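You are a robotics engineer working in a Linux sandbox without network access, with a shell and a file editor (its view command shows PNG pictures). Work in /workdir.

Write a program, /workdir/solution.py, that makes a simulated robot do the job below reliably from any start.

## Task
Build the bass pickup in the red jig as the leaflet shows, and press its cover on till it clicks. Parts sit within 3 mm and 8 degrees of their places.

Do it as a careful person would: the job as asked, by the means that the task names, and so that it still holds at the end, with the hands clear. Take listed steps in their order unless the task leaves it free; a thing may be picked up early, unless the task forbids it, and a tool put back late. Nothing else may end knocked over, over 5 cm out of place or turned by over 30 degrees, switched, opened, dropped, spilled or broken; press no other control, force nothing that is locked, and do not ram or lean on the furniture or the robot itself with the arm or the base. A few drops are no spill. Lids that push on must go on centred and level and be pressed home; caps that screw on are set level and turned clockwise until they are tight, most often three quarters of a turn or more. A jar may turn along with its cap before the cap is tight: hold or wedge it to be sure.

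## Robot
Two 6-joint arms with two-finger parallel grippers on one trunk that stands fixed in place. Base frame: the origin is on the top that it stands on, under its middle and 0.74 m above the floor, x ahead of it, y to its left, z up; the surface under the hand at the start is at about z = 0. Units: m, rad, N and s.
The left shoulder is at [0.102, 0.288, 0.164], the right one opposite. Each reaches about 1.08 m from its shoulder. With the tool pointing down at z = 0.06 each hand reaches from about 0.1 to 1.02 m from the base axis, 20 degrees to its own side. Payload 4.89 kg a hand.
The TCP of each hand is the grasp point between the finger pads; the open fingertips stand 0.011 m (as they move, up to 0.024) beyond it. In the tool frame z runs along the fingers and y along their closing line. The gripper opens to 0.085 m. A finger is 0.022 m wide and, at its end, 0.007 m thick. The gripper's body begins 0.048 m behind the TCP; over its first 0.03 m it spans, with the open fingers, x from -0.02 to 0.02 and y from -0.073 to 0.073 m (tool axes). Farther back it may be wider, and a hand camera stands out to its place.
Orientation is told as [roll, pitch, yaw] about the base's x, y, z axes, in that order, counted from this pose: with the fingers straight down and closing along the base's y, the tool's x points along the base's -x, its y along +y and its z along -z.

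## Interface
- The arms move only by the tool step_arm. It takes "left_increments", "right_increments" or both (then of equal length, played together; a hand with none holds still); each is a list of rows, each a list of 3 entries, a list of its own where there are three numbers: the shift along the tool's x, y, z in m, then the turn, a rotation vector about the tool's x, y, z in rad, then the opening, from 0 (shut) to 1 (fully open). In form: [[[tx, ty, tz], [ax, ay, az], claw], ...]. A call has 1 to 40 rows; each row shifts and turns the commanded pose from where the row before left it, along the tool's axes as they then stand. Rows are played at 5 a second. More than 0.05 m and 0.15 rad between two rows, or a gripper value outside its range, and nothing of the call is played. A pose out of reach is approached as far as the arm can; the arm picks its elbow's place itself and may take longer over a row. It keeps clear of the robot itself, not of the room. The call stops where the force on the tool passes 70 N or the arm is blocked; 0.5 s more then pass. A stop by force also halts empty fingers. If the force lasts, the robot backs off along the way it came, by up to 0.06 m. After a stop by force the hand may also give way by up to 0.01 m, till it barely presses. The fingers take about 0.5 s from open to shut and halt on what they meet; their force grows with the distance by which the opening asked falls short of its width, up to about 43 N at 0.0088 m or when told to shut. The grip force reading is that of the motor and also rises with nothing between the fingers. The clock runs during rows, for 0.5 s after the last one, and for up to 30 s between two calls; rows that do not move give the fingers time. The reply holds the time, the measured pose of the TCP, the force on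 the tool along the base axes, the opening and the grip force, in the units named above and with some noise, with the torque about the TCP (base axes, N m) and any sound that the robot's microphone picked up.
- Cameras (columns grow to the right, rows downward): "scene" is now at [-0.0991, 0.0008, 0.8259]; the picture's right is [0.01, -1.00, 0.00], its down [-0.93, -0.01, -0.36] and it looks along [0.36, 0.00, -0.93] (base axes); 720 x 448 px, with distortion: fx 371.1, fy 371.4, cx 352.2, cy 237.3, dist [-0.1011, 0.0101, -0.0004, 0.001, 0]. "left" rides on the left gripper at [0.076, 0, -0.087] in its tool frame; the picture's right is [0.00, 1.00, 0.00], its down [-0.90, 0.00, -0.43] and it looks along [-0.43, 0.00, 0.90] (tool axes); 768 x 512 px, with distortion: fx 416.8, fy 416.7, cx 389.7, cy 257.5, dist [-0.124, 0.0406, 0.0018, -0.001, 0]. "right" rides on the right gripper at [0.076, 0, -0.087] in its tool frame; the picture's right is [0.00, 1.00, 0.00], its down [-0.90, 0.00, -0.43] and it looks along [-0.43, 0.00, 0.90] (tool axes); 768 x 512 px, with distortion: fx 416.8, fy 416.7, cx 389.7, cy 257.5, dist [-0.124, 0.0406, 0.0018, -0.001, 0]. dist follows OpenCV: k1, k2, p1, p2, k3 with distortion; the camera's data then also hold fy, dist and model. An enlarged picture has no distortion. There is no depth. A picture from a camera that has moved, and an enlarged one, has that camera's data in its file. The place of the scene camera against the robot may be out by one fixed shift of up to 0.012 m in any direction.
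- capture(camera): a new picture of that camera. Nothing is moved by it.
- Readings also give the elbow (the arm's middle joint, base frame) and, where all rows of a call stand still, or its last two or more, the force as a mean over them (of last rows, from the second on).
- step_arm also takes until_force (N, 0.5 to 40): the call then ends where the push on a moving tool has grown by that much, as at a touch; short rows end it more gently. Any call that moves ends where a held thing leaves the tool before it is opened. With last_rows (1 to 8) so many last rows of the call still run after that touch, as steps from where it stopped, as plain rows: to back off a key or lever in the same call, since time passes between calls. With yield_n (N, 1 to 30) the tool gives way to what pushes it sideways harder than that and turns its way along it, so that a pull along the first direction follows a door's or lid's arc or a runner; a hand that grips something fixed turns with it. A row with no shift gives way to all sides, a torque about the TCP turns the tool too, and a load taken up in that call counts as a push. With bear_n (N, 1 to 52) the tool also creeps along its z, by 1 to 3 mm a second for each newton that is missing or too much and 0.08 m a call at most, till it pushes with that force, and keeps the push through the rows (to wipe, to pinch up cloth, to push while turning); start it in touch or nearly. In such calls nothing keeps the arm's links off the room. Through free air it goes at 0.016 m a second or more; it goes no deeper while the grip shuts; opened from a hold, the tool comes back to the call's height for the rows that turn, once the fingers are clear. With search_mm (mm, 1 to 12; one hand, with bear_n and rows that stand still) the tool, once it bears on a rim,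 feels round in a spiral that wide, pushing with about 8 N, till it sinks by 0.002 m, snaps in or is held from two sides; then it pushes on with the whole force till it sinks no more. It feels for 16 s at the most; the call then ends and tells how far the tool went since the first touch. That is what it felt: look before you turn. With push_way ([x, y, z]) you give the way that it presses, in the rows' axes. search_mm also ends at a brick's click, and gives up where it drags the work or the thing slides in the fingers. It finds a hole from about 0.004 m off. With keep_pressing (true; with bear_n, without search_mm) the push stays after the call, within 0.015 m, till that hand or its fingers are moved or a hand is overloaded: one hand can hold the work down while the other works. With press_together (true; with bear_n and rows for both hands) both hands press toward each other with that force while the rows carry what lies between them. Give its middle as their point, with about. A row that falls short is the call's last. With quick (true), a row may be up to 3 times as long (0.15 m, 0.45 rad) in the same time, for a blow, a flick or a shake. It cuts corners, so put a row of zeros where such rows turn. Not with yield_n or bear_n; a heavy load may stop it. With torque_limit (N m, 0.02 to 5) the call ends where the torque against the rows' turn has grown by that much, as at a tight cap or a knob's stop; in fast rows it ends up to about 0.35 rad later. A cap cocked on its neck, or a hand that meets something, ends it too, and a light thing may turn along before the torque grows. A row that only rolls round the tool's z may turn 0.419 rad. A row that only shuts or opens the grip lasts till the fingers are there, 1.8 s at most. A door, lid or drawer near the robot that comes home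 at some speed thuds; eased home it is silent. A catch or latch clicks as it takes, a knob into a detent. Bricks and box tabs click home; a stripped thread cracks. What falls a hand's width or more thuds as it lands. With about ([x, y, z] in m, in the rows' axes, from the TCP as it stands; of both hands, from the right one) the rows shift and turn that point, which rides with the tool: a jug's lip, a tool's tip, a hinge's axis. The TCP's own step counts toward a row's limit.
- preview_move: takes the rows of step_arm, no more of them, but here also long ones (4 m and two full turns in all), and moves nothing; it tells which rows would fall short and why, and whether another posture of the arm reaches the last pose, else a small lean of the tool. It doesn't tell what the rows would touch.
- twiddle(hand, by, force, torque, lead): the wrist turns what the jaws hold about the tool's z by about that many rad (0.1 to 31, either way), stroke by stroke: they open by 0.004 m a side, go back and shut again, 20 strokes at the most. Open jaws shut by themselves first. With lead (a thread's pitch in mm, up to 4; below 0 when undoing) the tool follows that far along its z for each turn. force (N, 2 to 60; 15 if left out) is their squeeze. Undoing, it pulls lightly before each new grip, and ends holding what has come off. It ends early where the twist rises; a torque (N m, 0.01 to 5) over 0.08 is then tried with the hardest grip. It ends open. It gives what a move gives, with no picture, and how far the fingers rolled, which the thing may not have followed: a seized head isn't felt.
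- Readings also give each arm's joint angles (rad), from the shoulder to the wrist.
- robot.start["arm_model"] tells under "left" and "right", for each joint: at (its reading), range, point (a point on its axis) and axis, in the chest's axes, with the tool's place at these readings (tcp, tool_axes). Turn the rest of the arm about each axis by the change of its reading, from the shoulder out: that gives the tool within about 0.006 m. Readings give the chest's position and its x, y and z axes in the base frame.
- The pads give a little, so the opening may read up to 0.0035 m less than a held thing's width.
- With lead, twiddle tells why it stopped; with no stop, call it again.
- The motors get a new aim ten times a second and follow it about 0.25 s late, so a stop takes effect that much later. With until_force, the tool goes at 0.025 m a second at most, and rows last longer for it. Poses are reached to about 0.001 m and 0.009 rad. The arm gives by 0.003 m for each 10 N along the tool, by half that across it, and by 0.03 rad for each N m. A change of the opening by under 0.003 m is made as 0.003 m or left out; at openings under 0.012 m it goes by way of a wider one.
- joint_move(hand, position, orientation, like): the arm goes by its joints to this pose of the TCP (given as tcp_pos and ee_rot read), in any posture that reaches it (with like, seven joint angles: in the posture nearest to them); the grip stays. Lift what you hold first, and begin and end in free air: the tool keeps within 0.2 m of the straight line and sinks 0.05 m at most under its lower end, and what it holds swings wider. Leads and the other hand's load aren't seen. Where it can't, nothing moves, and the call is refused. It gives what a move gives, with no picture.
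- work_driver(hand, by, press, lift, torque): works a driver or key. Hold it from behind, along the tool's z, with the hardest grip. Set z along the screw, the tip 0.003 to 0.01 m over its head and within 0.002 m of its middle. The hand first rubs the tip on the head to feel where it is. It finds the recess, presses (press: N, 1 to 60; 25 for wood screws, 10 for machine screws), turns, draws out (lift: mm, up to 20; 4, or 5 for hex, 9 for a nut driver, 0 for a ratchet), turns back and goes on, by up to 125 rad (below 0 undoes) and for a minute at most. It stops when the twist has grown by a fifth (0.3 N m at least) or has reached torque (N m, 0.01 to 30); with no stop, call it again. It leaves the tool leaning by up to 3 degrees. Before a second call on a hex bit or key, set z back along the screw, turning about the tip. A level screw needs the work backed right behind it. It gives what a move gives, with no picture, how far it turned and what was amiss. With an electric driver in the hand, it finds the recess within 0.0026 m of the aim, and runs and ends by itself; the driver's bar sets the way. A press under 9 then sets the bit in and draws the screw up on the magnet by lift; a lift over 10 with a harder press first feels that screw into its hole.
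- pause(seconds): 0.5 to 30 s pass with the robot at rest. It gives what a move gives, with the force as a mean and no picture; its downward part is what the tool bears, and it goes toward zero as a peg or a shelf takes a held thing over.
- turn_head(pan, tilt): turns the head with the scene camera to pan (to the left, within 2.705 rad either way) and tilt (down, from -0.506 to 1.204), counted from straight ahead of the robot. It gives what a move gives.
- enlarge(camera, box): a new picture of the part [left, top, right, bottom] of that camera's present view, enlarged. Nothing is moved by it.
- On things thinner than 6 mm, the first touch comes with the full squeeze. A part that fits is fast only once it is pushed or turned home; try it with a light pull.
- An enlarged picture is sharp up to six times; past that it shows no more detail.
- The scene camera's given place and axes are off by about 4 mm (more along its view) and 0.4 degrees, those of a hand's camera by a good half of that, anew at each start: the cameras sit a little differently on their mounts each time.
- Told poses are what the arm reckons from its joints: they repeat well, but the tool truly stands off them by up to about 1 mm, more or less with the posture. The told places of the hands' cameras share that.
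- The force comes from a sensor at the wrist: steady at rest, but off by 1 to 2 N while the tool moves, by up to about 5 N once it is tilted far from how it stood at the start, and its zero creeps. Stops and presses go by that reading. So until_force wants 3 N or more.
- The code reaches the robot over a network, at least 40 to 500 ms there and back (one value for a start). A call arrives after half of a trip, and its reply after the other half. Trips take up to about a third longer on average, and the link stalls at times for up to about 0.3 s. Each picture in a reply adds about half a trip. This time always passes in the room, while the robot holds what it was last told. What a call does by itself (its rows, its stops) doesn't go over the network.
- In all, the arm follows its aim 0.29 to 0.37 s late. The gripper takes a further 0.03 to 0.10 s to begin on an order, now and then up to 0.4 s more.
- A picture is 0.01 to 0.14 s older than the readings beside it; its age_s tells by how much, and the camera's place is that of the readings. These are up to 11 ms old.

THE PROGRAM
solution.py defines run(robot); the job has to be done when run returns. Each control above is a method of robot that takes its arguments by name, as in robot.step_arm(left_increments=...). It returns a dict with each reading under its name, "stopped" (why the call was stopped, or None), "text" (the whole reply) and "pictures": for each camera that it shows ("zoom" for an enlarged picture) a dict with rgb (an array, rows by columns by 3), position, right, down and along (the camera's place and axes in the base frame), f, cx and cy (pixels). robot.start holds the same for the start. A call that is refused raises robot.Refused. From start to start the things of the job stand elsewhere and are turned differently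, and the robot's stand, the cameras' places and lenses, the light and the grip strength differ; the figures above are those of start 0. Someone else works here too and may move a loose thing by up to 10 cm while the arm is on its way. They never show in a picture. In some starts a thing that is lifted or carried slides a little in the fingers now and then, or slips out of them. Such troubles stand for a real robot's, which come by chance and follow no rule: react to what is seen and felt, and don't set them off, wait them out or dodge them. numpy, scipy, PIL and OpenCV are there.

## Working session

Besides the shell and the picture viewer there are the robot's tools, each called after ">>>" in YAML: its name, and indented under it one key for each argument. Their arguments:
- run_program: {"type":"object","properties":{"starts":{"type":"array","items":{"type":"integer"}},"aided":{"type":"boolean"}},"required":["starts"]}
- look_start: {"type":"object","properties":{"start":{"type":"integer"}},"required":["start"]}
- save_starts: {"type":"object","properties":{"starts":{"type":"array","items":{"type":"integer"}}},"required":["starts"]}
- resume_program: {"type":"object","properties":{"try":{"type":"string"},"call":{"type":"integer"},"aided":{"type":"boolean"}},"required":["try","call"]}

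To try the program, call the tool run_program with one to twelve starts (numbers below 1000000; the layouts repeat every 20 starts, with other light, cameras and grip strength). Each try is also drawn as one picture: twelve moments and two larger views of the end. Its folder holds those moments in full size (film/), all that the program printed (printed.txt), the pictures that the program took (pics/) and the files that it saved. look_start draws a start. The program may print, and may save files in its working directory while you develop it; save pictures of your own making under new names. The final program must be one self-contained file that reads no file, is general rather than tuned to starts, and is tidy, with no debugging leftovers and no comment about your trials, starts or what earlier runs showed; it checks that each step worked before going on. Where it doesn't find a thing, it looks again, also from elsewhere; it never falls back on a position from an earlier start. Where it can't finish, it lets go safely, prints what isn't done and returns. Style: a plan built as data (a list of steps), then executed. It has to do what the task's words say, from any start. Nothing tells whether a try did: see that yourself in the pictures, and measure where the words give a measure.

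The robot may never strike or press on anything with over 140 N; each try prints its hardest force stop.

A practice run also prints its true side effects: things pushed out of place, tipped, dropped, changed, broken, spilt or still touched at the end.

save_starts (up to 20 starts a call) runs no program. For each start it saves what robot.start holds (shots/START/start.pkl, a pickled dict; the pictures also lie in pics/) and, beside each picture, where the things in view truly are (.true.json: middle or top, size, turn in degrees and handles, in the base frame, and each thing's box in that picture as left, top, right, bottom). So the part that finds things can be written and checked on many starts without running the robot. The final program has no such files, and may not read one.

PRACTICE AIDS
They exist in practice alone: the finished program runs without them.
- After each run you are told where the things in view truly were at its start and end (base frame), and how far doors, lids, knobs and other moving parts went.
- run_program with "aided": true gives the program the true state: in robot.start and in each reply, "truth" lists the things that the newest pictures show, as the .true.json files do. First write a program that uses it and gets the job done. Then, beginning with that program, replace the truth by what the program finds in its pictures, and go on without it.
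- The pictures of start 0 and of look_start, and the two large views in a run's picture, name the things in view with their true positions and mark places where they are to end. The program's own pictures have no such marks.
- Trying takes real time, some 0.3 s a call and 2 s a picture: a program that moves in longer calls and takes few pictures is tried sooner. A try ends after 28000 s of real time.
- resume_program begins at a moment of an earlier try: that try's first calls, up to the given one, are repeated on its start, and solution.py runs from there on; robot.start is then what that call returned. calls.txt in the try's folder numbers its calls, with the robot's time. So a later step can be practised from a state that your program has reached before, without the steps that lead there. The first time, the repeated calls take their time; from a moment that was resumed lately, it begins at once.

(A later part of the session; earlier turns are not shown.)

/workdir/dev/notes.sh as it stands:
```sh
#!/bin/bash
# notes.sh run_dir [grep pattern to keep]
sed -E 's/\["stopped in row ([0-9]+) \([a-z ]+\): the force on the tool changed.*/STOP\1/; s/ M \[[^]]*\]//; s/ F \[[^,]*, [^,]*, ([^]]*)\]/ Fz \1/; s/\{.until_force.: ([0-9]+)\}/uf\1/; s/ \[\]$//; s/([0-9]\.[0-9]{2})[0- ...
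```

>>> run_program:
  starts: [62,63,65,66,68,69,70,71,72,73,74,80]

```text
start 62: the program ran to its end; ended at 2128 s after 1119 calls; force stops 0; side effects: none; picture: runs/026_start62/film.png
truly, at the start (base frame, m): brass baseplate middle [0.325, 0.215, 0.027], turned -90.0 degrees; maple spacer middle [0.242, 0.265, 0.02], turned -90.0 degrees; maple spacer middle [0.242, 0.22, 0.02], turned -90.0 degrees; alnico bar middle [0.24, 0.15, 0.02], turned -90.0 degrees; wound coil middle [0.435, -0.093, 0.015], turned 71.0 degrees; wound coil middle [0.372, -0.173, 0.015], turned 74.0 degrees; pickup cover middle [0.412, 0.215, 0.02], turned -90.0 degrees; pickup leaflet middle [0.575, 0.09, 0.133], turned -90.0 degrees; pickup jig middle [0.33, 0.04, 0.016], turned -90.0 degrees; pickup job board middle [0.33, 0.04, 0.009], turned -90.0 degrees; yellow duster middle [0.432, -0.408, 0.022], its own corners [[0.554, -0.389, 0.021], [0.492, -0.415, 0.0], [0.324, -0.393, 0.002], [0.299, -0.414, 0.025]], 20% lying open; orange t-shirt middle [0.479, 0.482, 0.037], its own corners (two of the hem, then the upper outer ends) [[0.488, 0.566, 0.002], [0.505, 0.474, 0.002], [0.378, 0.465, 0.001], [0.553, 0.54, 0.001]], the middle of its top edge [0.416, 0.387, 0.002], 17% lying open
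truly, at the end (base frame, m): brass baseplate middle [0.331, 0.041, 0.03], turned -90.0 degrees; maple spacer middle [0.332, 0.081, 0.026], turned -90.0 degrees; wound coil middle [0.343, 0.04, 0.035], turned 90.0 degrees; wound coil middle [0.319, 0.04, 0.035], turned 90.0 degrees; pole piece middle [0.249, 0.06, 0.02], turned -59.0 degrees; pole piece middle [0.327, 0.016, 0.048], turned 128.0 degrees; pickup cover middle [0.412, 0.215, 0.02], turned -90.0 degrees; orange t-shirt middle [0.479, 0.482, 0.037], its own corners (two of the hem, then the upper outer ends) [[0.488, 0.566, 0.002], [0.505, 0.474, 0.002], [0.378, 0.465, 0.001], [0.553, 0.54, 0.001]], the middle of its top edge [0.416, 0.387, 0.002], 17% lying open; yellow duster middle [0.432, -0.408, 0.022], its own corners [[0.554, -0.389, 0.021], [0.492, -0.415, 0.0], [0.324, -0.393, 0.002], [0.299, -0.414, 0.025]], 20% lying open
13 setbacks; Giving up: all attempts have failed.
14 setbacks; Not done: pole piece 2 into the rear coil; pole piece 3 into the rear

start 63: the program ran to its end; ended at 2658 s after 1126 calls; force stops 0; side effects: none; picture: runs/026_start63/film.png
truly, at the start (base frame, m): brass baseplate middle [0.275, 0.115, 0.027], turned -90.0 degrees; maple spacer middle [0.192, 0.165, 0.02], turned -90.0 degrees; maple spacer middle [0.192, 0.12, 0.02], turned -90.0 degrees; alnico bar middle [0.19, 0.05, 0.02], turned -90.0 degrees; wound coil middle [0.365, -0.235, 0.015], turned -90.0 degrees; wound coil middle [0.31, -0.235, 0.015], turned -90.0 degrees; pole piece middle [0.17, -0.098, 0.02], turned 75.0 degrees; pole piece middle [0.124, -0.115, 0.011], turned 93.0 degrees; pole piece middle [0.117, -0.247, 0.011], turned -109.0 degrees; pole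 piece middle [0.137, -0.241, 0.005], turned 104.0 degrees; pole piece middle [0.13, -0.086, 0.011], turned -21.0 degrees; pole piece middle [0.196, -0.11, 0.02], turned -55.0 degrees; pole piece middle [0.144, -0.263, 0.005], turned -89.0 degrees; pickup cover middle [0.362, 0.115, 0.02], turned -90.0 degrees; pickup leaflet middle [0.528, -0.006, 0.133], turned -92.0 degrees; yellow duster middle [0.382, -0.508, 0.022], its own corners [[0.504, -0.489, 0.021], [0.442, -0.514, 0.0], [0.274, -0.492, 0.002], [0.249, -0.514, 0.025]], 20% lying open
truly, at the end (base frame, m): brass baseplate middle [0.281, -0.059, 0.03], turned -90.0 degrees; wound coil middle [0.293, -0.059, 0.035], turned -90.0 degrees; wound coil middle [0.269, -0.06, 0.035], turned -90.0 degrees; pole piece middle [0.158, -0.262, 0.009], turned -123.0 degrees; pickup cover middle [0.362, 0.115, 0.02], turned -90.0 degrees; yellow duster middle [0.382, -0.508, 0.022], its own corners [[0.504, -0.489, 0.021], [0.442, -0.514, 0.0], [0.274, -0.492, 0.002], [0.249, -0.514, 0.025]], 20% lying open; orange t-shirt middle [0.429, 0.383, 0.037], its own corners (two of the hem, then the upper outer ends) [[0.438, 0.466, 0.002], [0.455, 0.375, 0.002], [0.327, 0.365, 0.001], [0.503, 0.44, 0.001]], the middle of its top edge [0.365, 0.287, 0.002], 17% lying open
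9 setbacks; Giving up: all attempts have failed.
10 setbacks; Not done: pole piece 4 into the rear coil; cover on till it clicks

start 65: the program ran to its end; ended at 2834 s after 1401 calls; force stops 0; side effects: none; picture: runs/026_start65/film.png
truly, at the start (base frame, m): brass baseplate middle [0.325, 0.215, 0.027], turned -90.0 degrees; maple spacer middle [0.242, 0.265, 0.02], turned -90.0 degrees; maple spacer middle [0.242, 0.22, 0.02], turned -90.0 degrees; alnico bar middle [0.24, 0.15, 0.02], turned -90.0 degrees; wound coil middle [0.339, -0.123, 0.015], turned 84.0 degrees; wound coil middle [0.501, -0.18, 0.006], turned 137.0 degrees; pole piece middle [0.252, 0.002, 0.02], turned -15.0 degrees; pole piece middle [0.207, -0.109, 0.011], turned -146.0 degrees; pole piece middle [0.221, -0.233, 0.011], turned -130.0 degrees; pole piece middle [0.266, -0.203, 0.02], turned 16.0 degrees; pole piece middle [0.221, 0.013, 0.02], turned 91.0 degrees; pole piece middle [0.246, -0.029, 0.02], turned 60.0 degrees; pickup cover middle [0.412, 0.215, 0.02], turned -90.0 degrees; pickup leaflet middle [0.562, 0.089, 0.133], turned -90.0 degrees; yellow duster middle [0.432, -0.408, 0.022], its own corners [[0.554, -0.389, 0.021], [0.492, -0.415, 0.0], [0.324, -0.393, 0.002], [0.299, -0.414, 0.025]], 20% lying open; orange t-shirt middle [0.479, 0.482, 0.037], its own corners (two of the hem, then the upper outer ends) [[0.488, 0.566, 0.002], [0.505, 0.474, 0.002], [0.378, 0.465, 0.001], [0.553, 0.54, 0.001]], the middle of its top edge [0.416, 0.387, 0.002], 17% lying open
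truly, at the end (base frame, m): brass baseplate middle [0.331, 0.038, 0.03], turned -90.0 degrees; wound coil middle [0.319, 0.039, 0.035], turned 90.0 degrees; wound coil middle [0.342, 0.039, 0.035], turned 90.0 degrees; pole piece middle [0.342, 0.029, 0.034], turned -15.0 degrees; pole piece middle [0.319, 0.048, 0.034], turned -135.0 degrees; pole piece middle [0.342, 0.048, 0.034], turned -92.0 degrees; pole piece middle [0.319, 0.01, 0.034], turned 58.0 degrees; pole piece middle [0.342, 0.01, 0.034], turned 91.0 degrees; pole piece middle [0.319, 0.067, 0.034], turned -165.0 degrees; pole piece middle [0.319, 0.029, 0.034], turned 180.0 degrees; pole piece middle [0.343, 0.068, 0.034], turned -136.0 degrees; pickup cover middle [0.331, 0.038, 0.034], turned -90.0 degrees; orange t-shirt middle [0.479, 0.482, 0.037], its own corners (two of the hem, then the upper outer ends) [[0.488, 0.566, 0.002], [0.505, 0.474, 0.002], [0.378, 0.465, 0.001], [0.553, 0.54, 0.001]], the middle of its top edge [0.416, 0.387, 0.002], 17% lying open; yellow duster middle [0.432, -0.408, 0.022], its own corners [[0.554, -0.389, 0.021], [0.492, -0.415, 0.0], [0.324, -0.393, 0.002], [0.299, -0.414, 0.025]], 20% lying open
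16 setbacks; The pickup is built and its cover has clicked home.

start 66: the program ran to its end; ended at 1786 s after 889 calls; force stops 0; side effects: none; picture: runs/026_start66/film.png
truly, at the start (base frame, m): brass baseplate middle [0.327, 0.192, 0.027], turned -113.0 degrees; maple spacer middle [0.242, 0.265, 0.02], turned -90.0 degrees; maple spacer middle [0.242, 0.22, 0.02], turned -90.0 degrees; alnico bar middle [0.24, 0.15, 0.02], turned -90.0 degrees; wound coil middle [0.415, -0.135, 0.015], turned -90.0 degrees; wound coil middle [0.348, -0.178, 0.015], turned -69.0 degrees; pickup cover middle [0.412, 0.215, 0.02], turned -90.0 degrees; pickup leaflet middle [0.583, 0.121, 0.133], turned -92.0 degrees; orange t-shirt middle [0.479, 0.482, 0.037], its own corners (two of the hem, then the upper outer ends) [[0.488, 0.566, 0.002], [0.505, 0.474, 0.002], [0.378, 0.465, 0.001], [0.553, 0.54, 0.001]], the middle of its top edge [0.416, 0.387, 0.002], 17% lying open; yellow duster middle [0.432, -0.408, 0.022], its own corners [[0.554, -0.389, 0.021], [0.492, -0.415, 0.0], [0.324, -0.393, 0.002], [0.299, -0.414, 0.025]], 20% lying open; pickup jig middle [0.33, 0.04, 0.016], turned -90.0 degrees; pickup job board middle [0.33, 0.04, 0.009], turned -90.0 degrees
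truly, at the end (base frame, m): brass baseplate middle [0.333, 0.041, 0.03], turned -90.0 degrees; wound coil middle [0.321, 0.041, 0.035], turned -90.0 degrees; wound coil middle [0.344, 0.041, 0.035], turned -90.0 degrees; pole piece middle [0.345, 0.032, 0.034], turned 166.0 degrees; pole piece middle [0.321, 0.051, 0.034], turned -134.0 degrees; pole piece middle [0.321, 0.013, 0.034], turned 152.0 degrees; pole piece middle [0.321, 0.032, 0.034], turned 135.0 degrees; pole piece middle [0.345, 0.013, 0.034], turned 165.0 degrees; pole piece middle [0.345, 0.07, 0.034], turned -73.0 degrees; pole piece middle [0.321, 0.07, 0.034], turned 179.0 degrees; pole piece middle [0.344, 0.05, 0.034], turned -60.0 degrees; pickup cover middle [0.333, 0.041, 0.034], turned -90.0 degrees; orange t-shirt middle [0.479, 0.482, 0.037], its own corners (two of the hem, then the upper outer ends) [[0.488, 0.566, 0.002], [0.505, 0.474, 0.002], [0.378, 0.465, 0.001], [0.553, 0.54, 0.001]], the middle of its top edge [0.416, 0.387, 0.002], 17% lying open; yellow duster middle [0.432, -0.408, 0.022], its own corners [[0.554, -0.389, 0.021], [0.492, -0.415, 0.0], [0.324, -0.393, 0.002], [0.299, -0.414, 0.025]], 20% lying open
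9 setbacks; The pickup is built and its cover has clicked home.

start 68: the program ran to its end; ended at 1153 s after 660 calls; force stops 0; side effects: none; picture: runs/026_start68/film.png
truly, at the start (base frame, m): brass baseplate middle [0.325, 0.165, 0.027], turned -90.0 degrees; maple spacer middle [0.242, 0.17, 0.02], turned -90.0 degrees; alnico bar middle [0.24, 0.1, 0.02], turned -90.0 degrees; wound coil middle [0.463, -0.218, 0.012], turned -25.0 degrees; pickup cover middle [0.425, 0.093, 0.02], turned -85.0 degrees; pickup leaflet middle [0.575, 0.04, 0.133], turned -90.0 degrees; pickup jig middle [0.33, -0.01, 0.016], turned -90.0 degrees; pickup job board middle [0.33, -0.01, 0.009], turned -90.0 degrees; yellow duster middle [0.432, -0.458, 0.022], its own corners [[0.554, -0.439, 0.021], [0.492, -0.465, 0.0], [0.324, -0.443, 0.002], [0.299, -0.464, 0.025]], 20% lying open
truly, at the end (base frame, m): brass baseplate middle [0.33, -0.011, 0.03], turned -90.0 degrees; maple spacer middle [0.329, -0.05, 0.026], turned -90.0 degrees; maple spacer middle [0.329, 0.03, 0.026], turned -90.0 degrees; alnico bar middle [0.329, -0.011, 0.026], turned -90.0 degrees; wound coil middle [0.393, -0.073, 0.021], turned -90.0 degrees; wound coil middle [0.318, -0.01, 0.035], turned 90.0 degrees; pole piece middle [0.273, -0.13, 0.02], turned 83.0 degrees; pole piece middle [0.16, -0.152, 0.011], turned 95.0 degrees; pole piece middle [0.169, -0.114, 0.011], turned -11.0 degrees; pole piece middle [0.152, -0.05, 0.011], turned 127.0 degrees; pole piece middle [0.276, -0.28, 0.011], turned -75.0 degrees; pickup cover middle [0.425, 0.093, 0.02], turned -85.0 degrees; orange t-shirt middle [0.479, 0.432, 0.037], its own corners (two of the hem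, then the upper outer ends) [[0.488, 0.516, 0.002], [0.505, 0.424, 0.002], [0.378, 0.415, 0.001], [0.553, 0.49, 0.001]], the middle of its top edge [0.416, 0.337, 0.002], 17% lying open; yellow duster middle [0.432, -0.458, 0.022], its own corners [[0.554, -0.439, 0.021], [0.492, -0.465, 0.0], [0.324, -0.443, 0.002], [0.299, -0.464, 0.025]], 20% lying open
13 setbacks; Giving up: all attempts have failed.
14 setbacks; Not done: rear coil onto its pins; pole piece 1 into the front coil; p

start 69: the program ran to its end; ended at 1019 s after 605 calls; force stops 0; side effects: none; picture: runs/026_start69/film.png
truly, at the start (base frame, m): brass baseplate middle [0.325, 0.215, 0.027], turned -90.0 degrees; maple spacer middle [0.242, 0.265, 0.02], turned -90.0 degrees; maple spacer middle [0.242, 0.22, 0.02], turned -90.0 degrees; alnico bar middle [0.24, 0.15, 0.02], turned -90.0 degrees; wound coil middle [0.418, -0.029, 0.015], turned 84.0 degrees; wound coil middle [0.354, -0.171, 0.015], turned 92.0 degrees; pole piece middle [0.253, -0.053, 0.02], turned -166.0 degrees; pole piece middle [0.151, -0.056, 0.011], turned -25.0 degrees; pole piece middle [0.125, -0.179, 0.011], turned 125.0 degrees; pole piece middle [0.233, -0.216, 0.02], turned -19.0 degrees; pole piece middle [0.121, -0.086, 0.011], turned -55.0 degrees; pole piece middle [0.218, -0.08, 0.02], turned 172.0 degrees; pole piece middle [0.095, -0.171, 0.011], turned 97.0 degrees; pole piece middle [0.433, -0.257, 0.011], turned -15.0 degrees; pickup cover middle [0.412, 0.215, 0.02], turned -90.0 degrees; pickup leaflet middle [0.583, 0.071, 0.133], turned -96.0 degrees
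truly, at the end (base frame, m): brass baseplate middle [0.331, 0.039, 0.03], turned -90.0 degrees; wound coil middle [0.343, 0.039, 0.035], turned 90.0 degrees; wound coil middle [0.319, 0.039, 0.035], turned 90.0 degrees; pole piece middle [0.342, 0.068, 0.034], turned -165.0 degrees; pole piece middle [0.343, 0.011, 0.034], turned -17.0 degrees; pole piece middle [0.343, 0.03, 0.034], turned 170.0 degrees; pole piece middle [0.319, 0.03, 0.034], turned 28.0 degrees; pole piece middle [0.319, 0.048, 0.034], turned -48.0 degrees; pole piece middle [0.319, 0.067, 0.034], turned 165.0 degrees; pole piece middle [0.343, 0.048, 0.034], turned 104.0 degrees; pole piece middle [0.319, 0.011, 0.034], turned 30.0 degrees; pickup cover middle [0.331, 0.039, 0.034], turned -90.0 degrees; orange t-shirt middle [0.479, 0.482, 0.037], its own corners (two of the hem, then the upper outer ends) [[0.488, 0.566, 0.002], [0.505, 0.474, 0.002], [0.378, 0.465, 0.001], [0.553, 0.54, 0.001]], the middle of its top edge [0.416, 0.387, 0.002], 17% lying open; yellow duster middle [0.432, -0.408, 0.022], its own corners [[0.554, -0.389, 0.021], [0.492, -0.415, 0.0], [0.324, -0.393, 0.002], [0.299, -0.414, 0.025]], 20% lying open
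5 setbacks; The pickup is built and its cover has clicked home.

start 70: the program ran to its end; ended at 3668 s after 1753 calls; force stops 0; side effects: none; picture: runs/026_start70/film.png
truly, at the start (base frame, m): brass baseplate middle [0.322, 0.16, 0.024], turned 175.0 degrees; maple spacer middle [0.242, 0.265, 0.02], turned -90.0 degrees; maple spacer middle [0.242, 0.22, 0.02], turned -90.0 degrees; alnico bar middle [0.24, 0.15, 0.02], turned -90.0 degrees; wound coil middle [0.415, -0.135, 0.015], turned -90.0 degrees; wound coil middle [0.332, -0.134, 0.015], turned -86.0 degrees; pole piece middle [0.177, 0.001, 0.011], turned -161.0 degrees; pole piece middle [0.206, -0.013, 0.011], turned 177.0 degrees; pole piece middle [0.313, -0.255, 0.011], turned -97.0 degrees; pole piece middle [0.078, -0.195, 0.011], turned -66.0 degrees; pole piece middle [0.114, -0.086, 0.011], turned -155.0 degrees; pole piece middle [0.169, -0.075, 0.011], turned -43.0 degrees; pole piece middle [0.263, -0.227, 0.011], turned 57.0 degrees; pole piece middle [0.117, -0.201, 0.011], turned 122.0 degrees; pickup cover middle [0.412, 0.215, 0.02], turned -90.0 degrees; pickup leaflet middle [0.58, 0.141, 0.133], turned -93.0 degrees
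truly, at the end (base frame, m): brass baseplate middle [0.331, 0.039, 0.03], turned 90.0 degrees; maple spacer middle [0.331, -0.001, 0.026], turned -90.0 degrees; maple spacer middle [0.331, 0.079, 0.026], turned -90.0 degrees; alnico bar middle [0.331, 0.039, 0.026], turned -89.0 degrees; wound coil middle [0.319, 0.039, 0.035], turned -90.0 degrees; wound coil middle [0.343, 0.039, 0.035], turned -90.0 degrees; pole piece middle [0.319, 0.03, 0.034], turned -161.0 degrees; pole piece middle [0.318, 0.048, 0.034], turned -150.0 degrees; pole piece middle [0.343, 0.029, 0.034], turned -121.0 degrees; pole piece middle [0.343, 0.011, 0.034], turned -81.0 degrees; pole piece middle [0.343, 0.049, 0.034], turned -95.0 degrees; pole piece middle [0.318, 0.01, 0.034], turned -44.0 degrees; pole piece middle [0.321, -0.063, 0.018], turned 60.0 degrees; pole piece middle [0.319, 0.068, 0.034], turned 127.0 degrees; pickup cover middle [0.412, 0.215, 0.02], turned -90.0 degrees; orange t-shirt middle [0.479, 0.482, 0.037], its own corners (two of the hem, then the upper outer ends) [[0.488, 0.566, 0.002], [0.505, 0.474, 0.002], [0.378, 0.465, 0.001], [0.553, 0.54, 0.001]], the middle of its top edge [0.416, 0.387, 0.002], 17% lying open
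14 setbacks; Giving up: all attempts have failed.
15 setbacks; Not done: pole piece 4 into the rear coil; cover on till it clicks

start 71: the program ran to its end; ended at 1779 s after 784 calls; force stops 0; side effects: none; picture: runs/026_start71/film.png
truly, at the start (base frame, m): brass baseplate middle [0.275, 0.215, 0.027], turned -90.0 degrees; maple spacer middle [0.192, 0.22, 0.02], turned -90.0 degrees; alnico bar middle [0.19, 0.15, 0.02], turned -90.0 degrees; wound coil middle [0.362, -0.088, 0.015], turned -7.0 degrees; pickup cover middle [0.365, 0.233, 0.02], turned -66.0 degrees; pickup leaflet middle [0.535, 0.126, 0.133], turned -93.0 degrees; yellow duster middle [0.382, -0.408, 0.022], its own corners [[0.504, -0.389, 0.021], [0.442, -0.415, 0.0], [0.274, -0.393, 0.002], [0.249, -0.414, 0.025]], 20% lying open; orange t-shirt middle [0.429, 0.482, 0.037], its own corners (two of the hem, then the upper outer ends) [[0.438, 0.566, 0.002], [0.455, 0.474, 0.002], [0.328, 0.465, 0.001], [0.503, 0.54, 0.001]], the middle of its top edge [0.366, 0.387, 0.002], 17% lying open; pickup jig middle [0.28, 0.04, 0.016], turned -90.0 degrees; pickup job board middle [0.28, 0.04, 0.009], turned -90.0 degrees
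truly, at the end (base frame, m): brass baseplate middle [0.28, 0.04, 0.03], turned -90.0 degrees; wound coil middle [0.268, 0.04, 0.035], turned 90.0 degrees; wound coil middle [0.291, 0.041, 0.035], turned -90.0 degrees; pole piece middle [0.291, 0.069, 0.034], turned 136.0 degrees; pole piece middle [0.268, 0.05, 0.034], turned -15.0 degrees; pole piece middle [0.291, 0.031, 0.034], turned -149.0 degrees; pole piece middle [0.292, 0.012, 0.034], turned 106.0 degrees; pole piece middle [0.267, 0.069, 0.034], turned 15.0 degrees; pole piece middle [0.268, 0.012, 0.034], turned 45.0 degrees; pole piece middle [0.268, 0.031, 0.034], turned 104.0 degrees; pole piece middle [0.291, 0.05, 0.034], turned 171.0 degrees; pickup cover middle [0.28, 0.04, 0.034], turned -90.0 degrees; orange t-shirt middle [0.429, 0.482, 0.037], its own corners (two of the hem, then the upper outer ends) [[0.438, 0.566, 0.002], [0.455, 0.474, 0.002], [0.328, 0.465, 0.001], [0.503, 0.54, 0.001]], the middle of its top edge [0.366, 0.387, 0.002], 17% lying open; yellow duster middle [0.382, -0.408, 0.022], its own corners [[0.504, -0.389, 0.021], [0.442, -0.415, 0.0], [0.274, -0.393, 0.002], [0.249, -0.414, 0.025]], 20% lying open
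5 setbacks; The pickup is built and its cover has clicked home.

start 72: the program ran to its end; ended at 1711 s after 748 calls; force stops 0; side effects: none; picture: runs/026_start72/film.png
truly, at the start (base frame, m): brass baseplate middle [0.325, 0.215, 0.027], turned -90.0 degrees; maple spacer middle [0.242, 0.265, 0.02], turned -90.0 degrees; maple spacer middle [0.242, 0.22, 0.02], turned -90.0 degrees; alnico bar middle [0.24, 0.15, 0.02], turned -90.0 degrees; wound coil middle [0.436, -0.168, 0.015], turned -156.0 degrees; wound coil middle [0.384, -0.108, 0.015], turned -176.0 degrees; pickup cover middle [0.414, 0.2, 0.02], turned 93.0 degrees; pickup leaflet middle [0.576, 0.098, 0.133], turned -90.0 degrees; pickup jig middle [0.33, 0.04, 0.016], turned -90.0 degrees; yellow duster middle [0.432, -0.408, 0.022], its own corners [[0.554, -0.389, 0.021], [0.492, -0.415, 0.0], [0.324, -0.393, 0.002], [0.299, -0.414, 0.025]], 20% lying open; pickup job board middle [0.33, 0.04, 0.009], turned -90.0 degrees; orange t-shirt middle [0.479, 0.482, 0.037], its own corners (two of the hem, then the upper outer ends) [[0.488, 0.566, 0.002], [0.505, 0.474, 0.002], [0.378, 0.465, 0.001], [0.553, 0.54, 0.001]], the middle of its top edge [0.416, 0.387, 0.002], 17% lying open
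truly, at the end (base frame, m): brass baseplate middle [0.33, 0.039, 0.03], turned -90.0 degrees; maple spacer middle [0.33, -0.001, 0.026], turned -90.0 degrees; maple spacer middle [0.33, 0.079, 0.026], turned 90.0 degrees; alnico bar middle [0.252, 0.1, 0.012], turned -91.0 degrees; wound coil middle [0.436, -0.168, 0.015], turned -156.0 degrees; wound coil middle [0.384, -0.108, 0.015], turned -176.0 degrees; pole piece middle [0.277, -0.176, 0.02], turned 87.0 degrees; pole piece middle [0.295, -0.215, 0.02], turned -75.0 degrees; pickup cover middle [0.414, 0.2, 0.02], turned 93.0 degrees; orange t-shirt middle [0.479, 0.482, 0.037], its own corners (two of the hem, then the upper outer ends) [[0.488, 0.566, 0.002], [0.505, 0.474, 0.002], [0.378, 0.465, 0.001], [0.553, 0.54, 0.001]], the middle of its top edge [0.416, 0.387, 0.002], 17% lying open; yellow duster middle [0.432, -0.408, 0.022], its own corners [[0.554, -0.389, 0.021], [0.492, -0.415, 0.0], [0.324, -0.393, 0.002], [0.299, -0.414, 0.025]], 20% lying open
9 setbacks; Giving up: all attempts have failed.
10 setbacks; Not done: alnico bar between the ribs; front coil onto its pins; rear

start 73: the program ran to its end; ended at 2242 s after 1013 calls; force stops 0; side effects: none; picture: runs/026_start73/film.png
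truly, at the start (base frame, m): brass baseplate middle [0.225, 0.215, 0.027], turned -90.0 degrees; maple spacer middle [0.142, 0.265, 0.02], turned -90.0 degrees; maple spacer middle [0.142, 0.22, 0.02], turned -90.0 degrees; alnico bar middle [0.14, 0.15, 0.02], turned -90.0 degrees; wound coil middle [0.352, 0.058, 0.012], turned 85.0 degrees; wound coil middle [0.26, -0.135, 0.015], turned -90.0 degrees; pole piece middle [0.179, -0.243, 0.011], turned 46.0 degrees; pole piece middle [0.147, -0.244, 0.011], turned 152.0 degrees; pole piece middle [0.094, -0.236, 0.011], turned 167.0 degrees; pickup cover middle [0.312, 0.215, 0.02], turned -90.0 degrees; pickup leaflet middle [0.475, 0.09, 0.133], turned -90.0 degrees; yellow duster middle [0.332, -0.408, 0.022], its own corners [[0.454, -0.389, 0.021], [0.392, -0.414, 0.0], [0.224, -0.392, 0.002], [0.199, -0.414, 0.025]], 20% lying open; pickup jig middle [0.23, 0.04, 0.016], turned -90.0 degrees
truly, at the end (base frame, m): brass baseplate middle [0.231, 0.04, 0.03], turned -90.0 degrees; wound coil middle [0.243, 0.04, 0.035], turned 90.0 degrees; wound coil middle [0.219, 0.04, 0.035], turned -90.0 degrees; pole piece middle [0.243, 0.03, 0.034], turned 24.0 degrees; pole piece middle [0.219, 0.05, 0.034], turned 105.0 degrees; pole piece middle [0.219, 0.069, 0.034], turned 111.0 degrees; pole piece middle [0.219, 0.031, 0.034], turned 91.0 degrees; pole piece middle [0.219, 0.012, 0.034], turned -113.0 degrees; pole piece middle [0.243, 0.049, 0.034], turned -75.0 degrees; pole piece middle [0.243, 0.068, 0.034], turned 75.0 degrees; pole piece middle [0.243, 0.012, 0.034], turned 165.0 degrees; pickup cover middle [0.231, 0.04, 0.034], turned -90.0 degrees; orange t-shirt middle [0.379, 0.483, 0.037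], its own corners (two of the hem, then the upper outer ends) [[0.388, 0.566, 0.002], [0.405, 0.475, 0.002], [0.277, 0.465, 0.001], [0.453, 0.54, 0.001]], the middle of its top edge [0.315, 0.387, 0.002], 17% lying open; yellow duster middle [0.332, -0.408, 0.022], its own corners [[0.454, -0.389, 0.021], [0.392, -0.414, 0.0], [0.224, -0.392, 0.002], [0.199, -0.414, 0.025]], 20% lying open
9 setbacks; The pickup is built and its cover has clicked home.

start 74: the program ran to its end; ended at 2498 s after 1329 calls; force stops 0; side effects: none; picture: runs/026_start74/film.png
truly, at the start (base frame, m): brass baseplate middle [0.325, 0.215, 0.027], turned -90.0 degrees; maple spacer middle [0.242, 0.265, 0.02], turned -90.0 degrees; maple spacer middle [0.242, 0.22, 0.02], turned -90.0 degrees; alnico bar middle [0.24, 0.15, 0.02], turned -90.0 degrees; wound coil middle [0.428, 0.036, 0.015], turned -119.0 degrees; wound coil middle [0.37, -0.093, 0.015], turned -116.0 degrees; pole piece middle [0.182, -0.105, 0.011], turned 113.0 degrees; pole piece middle [0.205, -0.156, 0.011], turned -22.0 degrees; pole piece middle [0.219, -0.182, 0.02], turned 180.0 degrees; pole piece middle [0.274, -0.076, 0.02], turned -135.0 degrees; pole piece middle [0.112, -0.098, 0.011], turned -156.0 degrees; pole piece middle [0.205, -0.229, 0.011], turned -88.0 degrees; pole piece middle [0.308, -0.26, 0.011], turned 11.0 degrees; pickup cover middle [0.412, 0.215, 0.02], turned -90.0 degrees; pickup leaflet middle [0.578, 0.112, 0.133], turned -90.0 degrees; yellow duster middle [0.432, -0.408, 0.022], its own corners [[0.554, -0.389, 0.021], [0.492, -0.415, 0.0], [0.324, -0.393, 0.002], [0.299, -0.414, 0.025]], 20% lying open
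truly, at the end (base frame, m): brass baseplate middle [0.329, 0.04, 0.03], turned -90.0 degrees; maple spacer middle [0.329, 0.0, 0.026], turned -89.0 degrees; maple spacer middle [0.329, 0.081, 0.026], turned 90.0 degrees; alnico bar middle [0.33, 0.041, 0.026], turned -89.0 degrees; wound coil middle [0.317, 0.04, 0.035], turned -90.0 degrees; wound coil middle [0.341, 0.041, 0.035], turned -90.0 degrees; pole piece middle [0.333, 0.071, 0.046], turned -83.0 degrees; pole piece middle [0.341, 0.031, 0.034], turned 75.0 degrees; pole piece middle [0.318, 0.031, 0.034], turned -15.0 degrees; pole piece middle [0.317, 0.012, 0.034], turned -179.0 degrees; pole piece middle [0.317, 0.049, 0.034], turned -135.0 degrees; pole piece middle [0.342, 0.012, 0.034], turned -165.0 degrees; pole piece middle [0.317, 0.069, 0.034], turned -41.0 degrees; pole piece middle [0.341, 0.05, 0.034], turned 58.0 degrees; pickup cover middle [0.412, 0.215, 0.02], turned -90.0 degrees; orange t-shirt middle [0.479, 0.482, 0.037], its own corners (two of the hem, then the upper outer ends) [[0.488, 0.566, 0.002], [0.505, 0.474, 0.002], [0.378, 0.465, 0.001], [0.553, 0.54, 0.001]], the middle of its top edge [0.416, 0.387, 0.002], 17% lying open
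13 setbacks; Giving up: all attempts have failed.
14 setbacks; Not done: pole piece 4 into the rear coil; cover on till it clicks

start 80: the program ran to its end; ended at 1395 s after 742 calls; force stops 0; side effects: none; picture: runs/026_start80/film.png
truly, at the start (base frame, m): brass baseplate middle [0.285, 0.233, 0.027], turned -87.0 degrees; maple spacer middle [0.192, 0.27, 0.02], turned -90.0 degrees; alnico bar middle [0.19, 0.2, 0.02], turned -90.0 degrees; wound coil middle [0.402, -0.11, 0.012], turned 89.0 degrees; wound coil middle [0.31, -0.085, 0.015], turned -90.0 degrees; pole piece middle [0.083, -0.05, 0.011], turned -96.0 degrees; pole piece middle [0.045, -0.109, 0.011], turned 96.0 degrees; pole piece middle [0.12, -0.12, 0.011], turned -19.0 degrees; pole piece middle [0.153, 0.01, 0.005], turned 90.0 degrees; pole piece middle [0.231, -0.032, 0.02], turned 38.0 degrees; pole piece middle [0.163, -0.258, 0.011], turned 66.0 degrees; pickup cover middle [0.362, 0.265, 0.02], turned -90.0 degrees; pickup leaflet middle [0.525, 0.14, 0.133], turned -90.0 degrees; orange t-shirt middle [0.429, 0.533, 0.037], its own corners (two of the hem, then the upper outer ends) [[0.438, 0.616, 0.002], [0.455, 0.525, 0.002], [0.327, 0.515, 0.001], [0.503, 0.59, 0.001]], the middle of its top edge [0.365, 0.437, 0.002], 17% lying open; yellow duster middle [0.382, -0.358, 0.022], its own corners [[0.504, -0.339, 0.021], [0.442, -0.364, 0.0], [0.274, -0.342, 0.002], [0.249, -0.364, 0.025]], 20% lying open
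truly, at the end (base frame, m): brass baseplate middle [0.281, 0.089, 0.03], turned -90.0 degrees; maple spacer middle [0.28, 0.05, 0.026], turned -90.0 degrees; maple spacer middle [0.28, 0.13, 0.026], turned -90.0 degrees; alnico bar middle [0.281, 0.09, 0.026], turned -90.0 degrees; wound coil middle [0.269, 0.09, 0.035], turned 90.0 degrees; wound coil middle [0.317, 0.066, 0.034], turned -84.0 degrees; pole piece middle [0.083, -0.05, 0.011], turned -96.0 degrees; pole piece middle [0.268, -0.066, 0.02], turned -127.0 degrees; pole piece middle [0.045, -0.109, 0.011], turned 96.0 degrees; pole piece middle [0.12, -0.12, 0.011], turned -19.0 degrees; pole piece middle [0.153, 0.01, 0.005], turned 90.0 degrees; pole piece middle [0.231, -0.032, 0.02], turned 38.0 degrees; pole piece middle [0.163, -0.258, 0.011], turned 66.0 degrees; pickup cover middle [0.362, 0.265, 0.02], turned -90.0 degrees; orange t-shirt middle [0.429, 0.533, 0.037], its own corners (two of the hem, then the upper outer ends) [[0.438, 0.616, 0.002], [0.455, 0.525, 0.002], [0.327, 0.515, 0.001], [0.503, 0.59, 0.001]], the middle of its top edge [0.365, 0.437, 0.002], 17% lying open; yellow duster middle [0.382, -0.358, 0.022], its own corners [[0.504, -0.339, 0.021], [0.442, -0.364, 0.0], [0.274, -0.342, 0.002], [0.249, -0.364, 0.025]], 20% lying open
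14 setbacks; Giving up: all attempts have failed.
15 setbacks; Not done: rear coil onto its pins; pole piece 1 into the front coil; p
```

```bash
cd /workdir; cp -r src dev/src_026; f(){ W=175 dev/notes.sh runs/026_start$1 | grep -v "  fit\|PREVIEW\|PRINT\|lean\|  call\|search\|fetch SETBACK the" | awk '/==== STEP/{buf=""} {buf=buf"\n"$0} END{print buf}' | cut -c12- | head -$2; }; for s in 68 80; do echo "== $s"; f $s 24; done
```

```text
== 68

 ==== STEP rear coil onto its pins
 study coil [ 463. -219.   12.] 20 [50,51,52] 6s [([462.99,-218.62,12.66,154.77,-8.32,3.58],0.74)]
 approach True v53 coil [462.58,-218.81,12.74,154.77,-8.04,3.55] 0.78 right w23 open35 tilt9 hold[0.0,0.0,20.78]
 take gap 22.9
 set_down [411.18,-190.71,15.0,90.22,0.0,0.0]
 approach True v55 coil [410.78,-190.55,15.07,90.42,-0.0,0.0] 0.81 right w23 open35 tilt0 hold[0.0,0.0,24.28]
 take gap 22.9
 study coil [350. -24.  16.] 70 [58,59,60] 13s
 study coil [140. 158.  16.] 95 [125,126,127] 0s
 study coil [310. 159.  16.] 95 [128,129,130] 1s
 study coil [480. 160.  16.] 95 [131,132,133] 5s
 study coil [480. -10.  16.] 95 [134,135,136] 5s
 study coil [310. -11.  16.] 95 [137,138,139] 17s
 study coil [141. -12.  16.] 95 [140,141,142] 1s
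 study coil [ 141. -182.   16.] 95 [143,144,145] 18s
 study coil [ 311. -181.   16.] 95 [146,147,148] 14s
 study coil [ 481. -180.   16.] 95 [149,150,151] 1s
 study coil [ 482. -350.   16.] 95 [152,153,154] 5s
 study coil [ 312. -351.   16.] 95 [155,156,157] 0s
 study coil [ 142. -352.   16.] 95 [158,159,160] 0s
 fetch SETBACK no coil is in sight
 fetch SETBACK no coil is in sight
 fetch SETBACK no coil is in sight
== 80

 ==== STEP rear coil onto its pins
 approach True v68 coil [309.37,-85.49,15.07,90.12,0.0,-0.0] 0.89 right w23 open35 tilt0 hold[0.0,0.0,24.28]
 take gap 22.7
 INJECT drop coil [300.2,63.1,61.95,90.47,-0.23,0.0]
 study coil [293.  89.  16.] 70 [71,72,73] 14s
 study coil [ 90. 258.  16.] 95 [138,139,140] 0s
 study coil [260. 259.  16.] 95 [141,142,143] 7s
 study coil [430. 259.  16.] 95 [144,145,146] 6s
 study coil [430.  89.  16.] 95 [147,148,149] 2s
 study coil [260.  89.  16.] 95 [150,151,152] 18s
 study coil [90. 88. 16.] 95 [153,154,155] 0s
 study coil [ 91. -82.  16.] 95 [156,157,158] 19s
 study coil [261. -81.  16.] 95 [159,160,161] 14s
 study coil [431. -81.  16.] 95 [162,163,164] 5s
 study coil [ 431. -251.   16.] 95 [165,166,167] 4s
 study coil [ 261. -251.   16.] 95 [168,169,170] 0s
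 study coil [  91. -252.   16.] 95 [171,172,173] 0s
 fetch SETBACK no coil is in sight
 fetch SETBACK no coil is in sight
 fetch SETBACK no coil is in sight
 fetch SETBACK no coil is in sight
 fetch SETBACK no coil is in sight
 fetch SETBACK no coil is in sight
```

```bash
cd /workdir; ls; wc -l src/*.py; ls dev; ls runs | tail -15
```

```text
dev
pics
runs
shots
solution.py
src
start0
  157 src/a_geometry.py
   87 src/b_shapes.py
  225 src/c_vision.py
  123 src/d_robot.py
  111 src/e_arm.py
  124 src/f_bench.py
  141 src/g_pilot.py
  328 src/h_scout.py
  204 src/i_grasp.py
  282 src/j_builder.py
 1782 total
build.py
det.pkl
drops.py
heL.npy
hooks.py
layouts.json
lib0.py
lib1.py
load.py
m.png
m1.png
m1.py
m2.py
meas.py
mkresume.py
mont.py
notes.sh
resume.py
show.py
solution_019.py
src_016
src_018
src_019
src_023
src_026
stats.py
sub.py
t1.py
t_bias.py
t_coil.py
t_det.py
t_det2.py
t_det3.py
t_fit.py
t_free.py
t_g.py
t_held.py
t_held2.py
t_kin.py
t_lay.py
t_leaf.py
t_lie.py
t_lying.py
t_one.py
t_peck.py
t_plan.py
t_re.py
t_rej.py
t_scan.py
t_self.py
tricks.py
x_one.py
x_self.py
x_survey.py
x_wig.py
023_start67
024_start56
025_start56
026_start62
026_start63
026_start65
026_start66
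026_start68
026_start69
026_start70
026_start71
026_start72
026_start73
026_start74
026_start80
```

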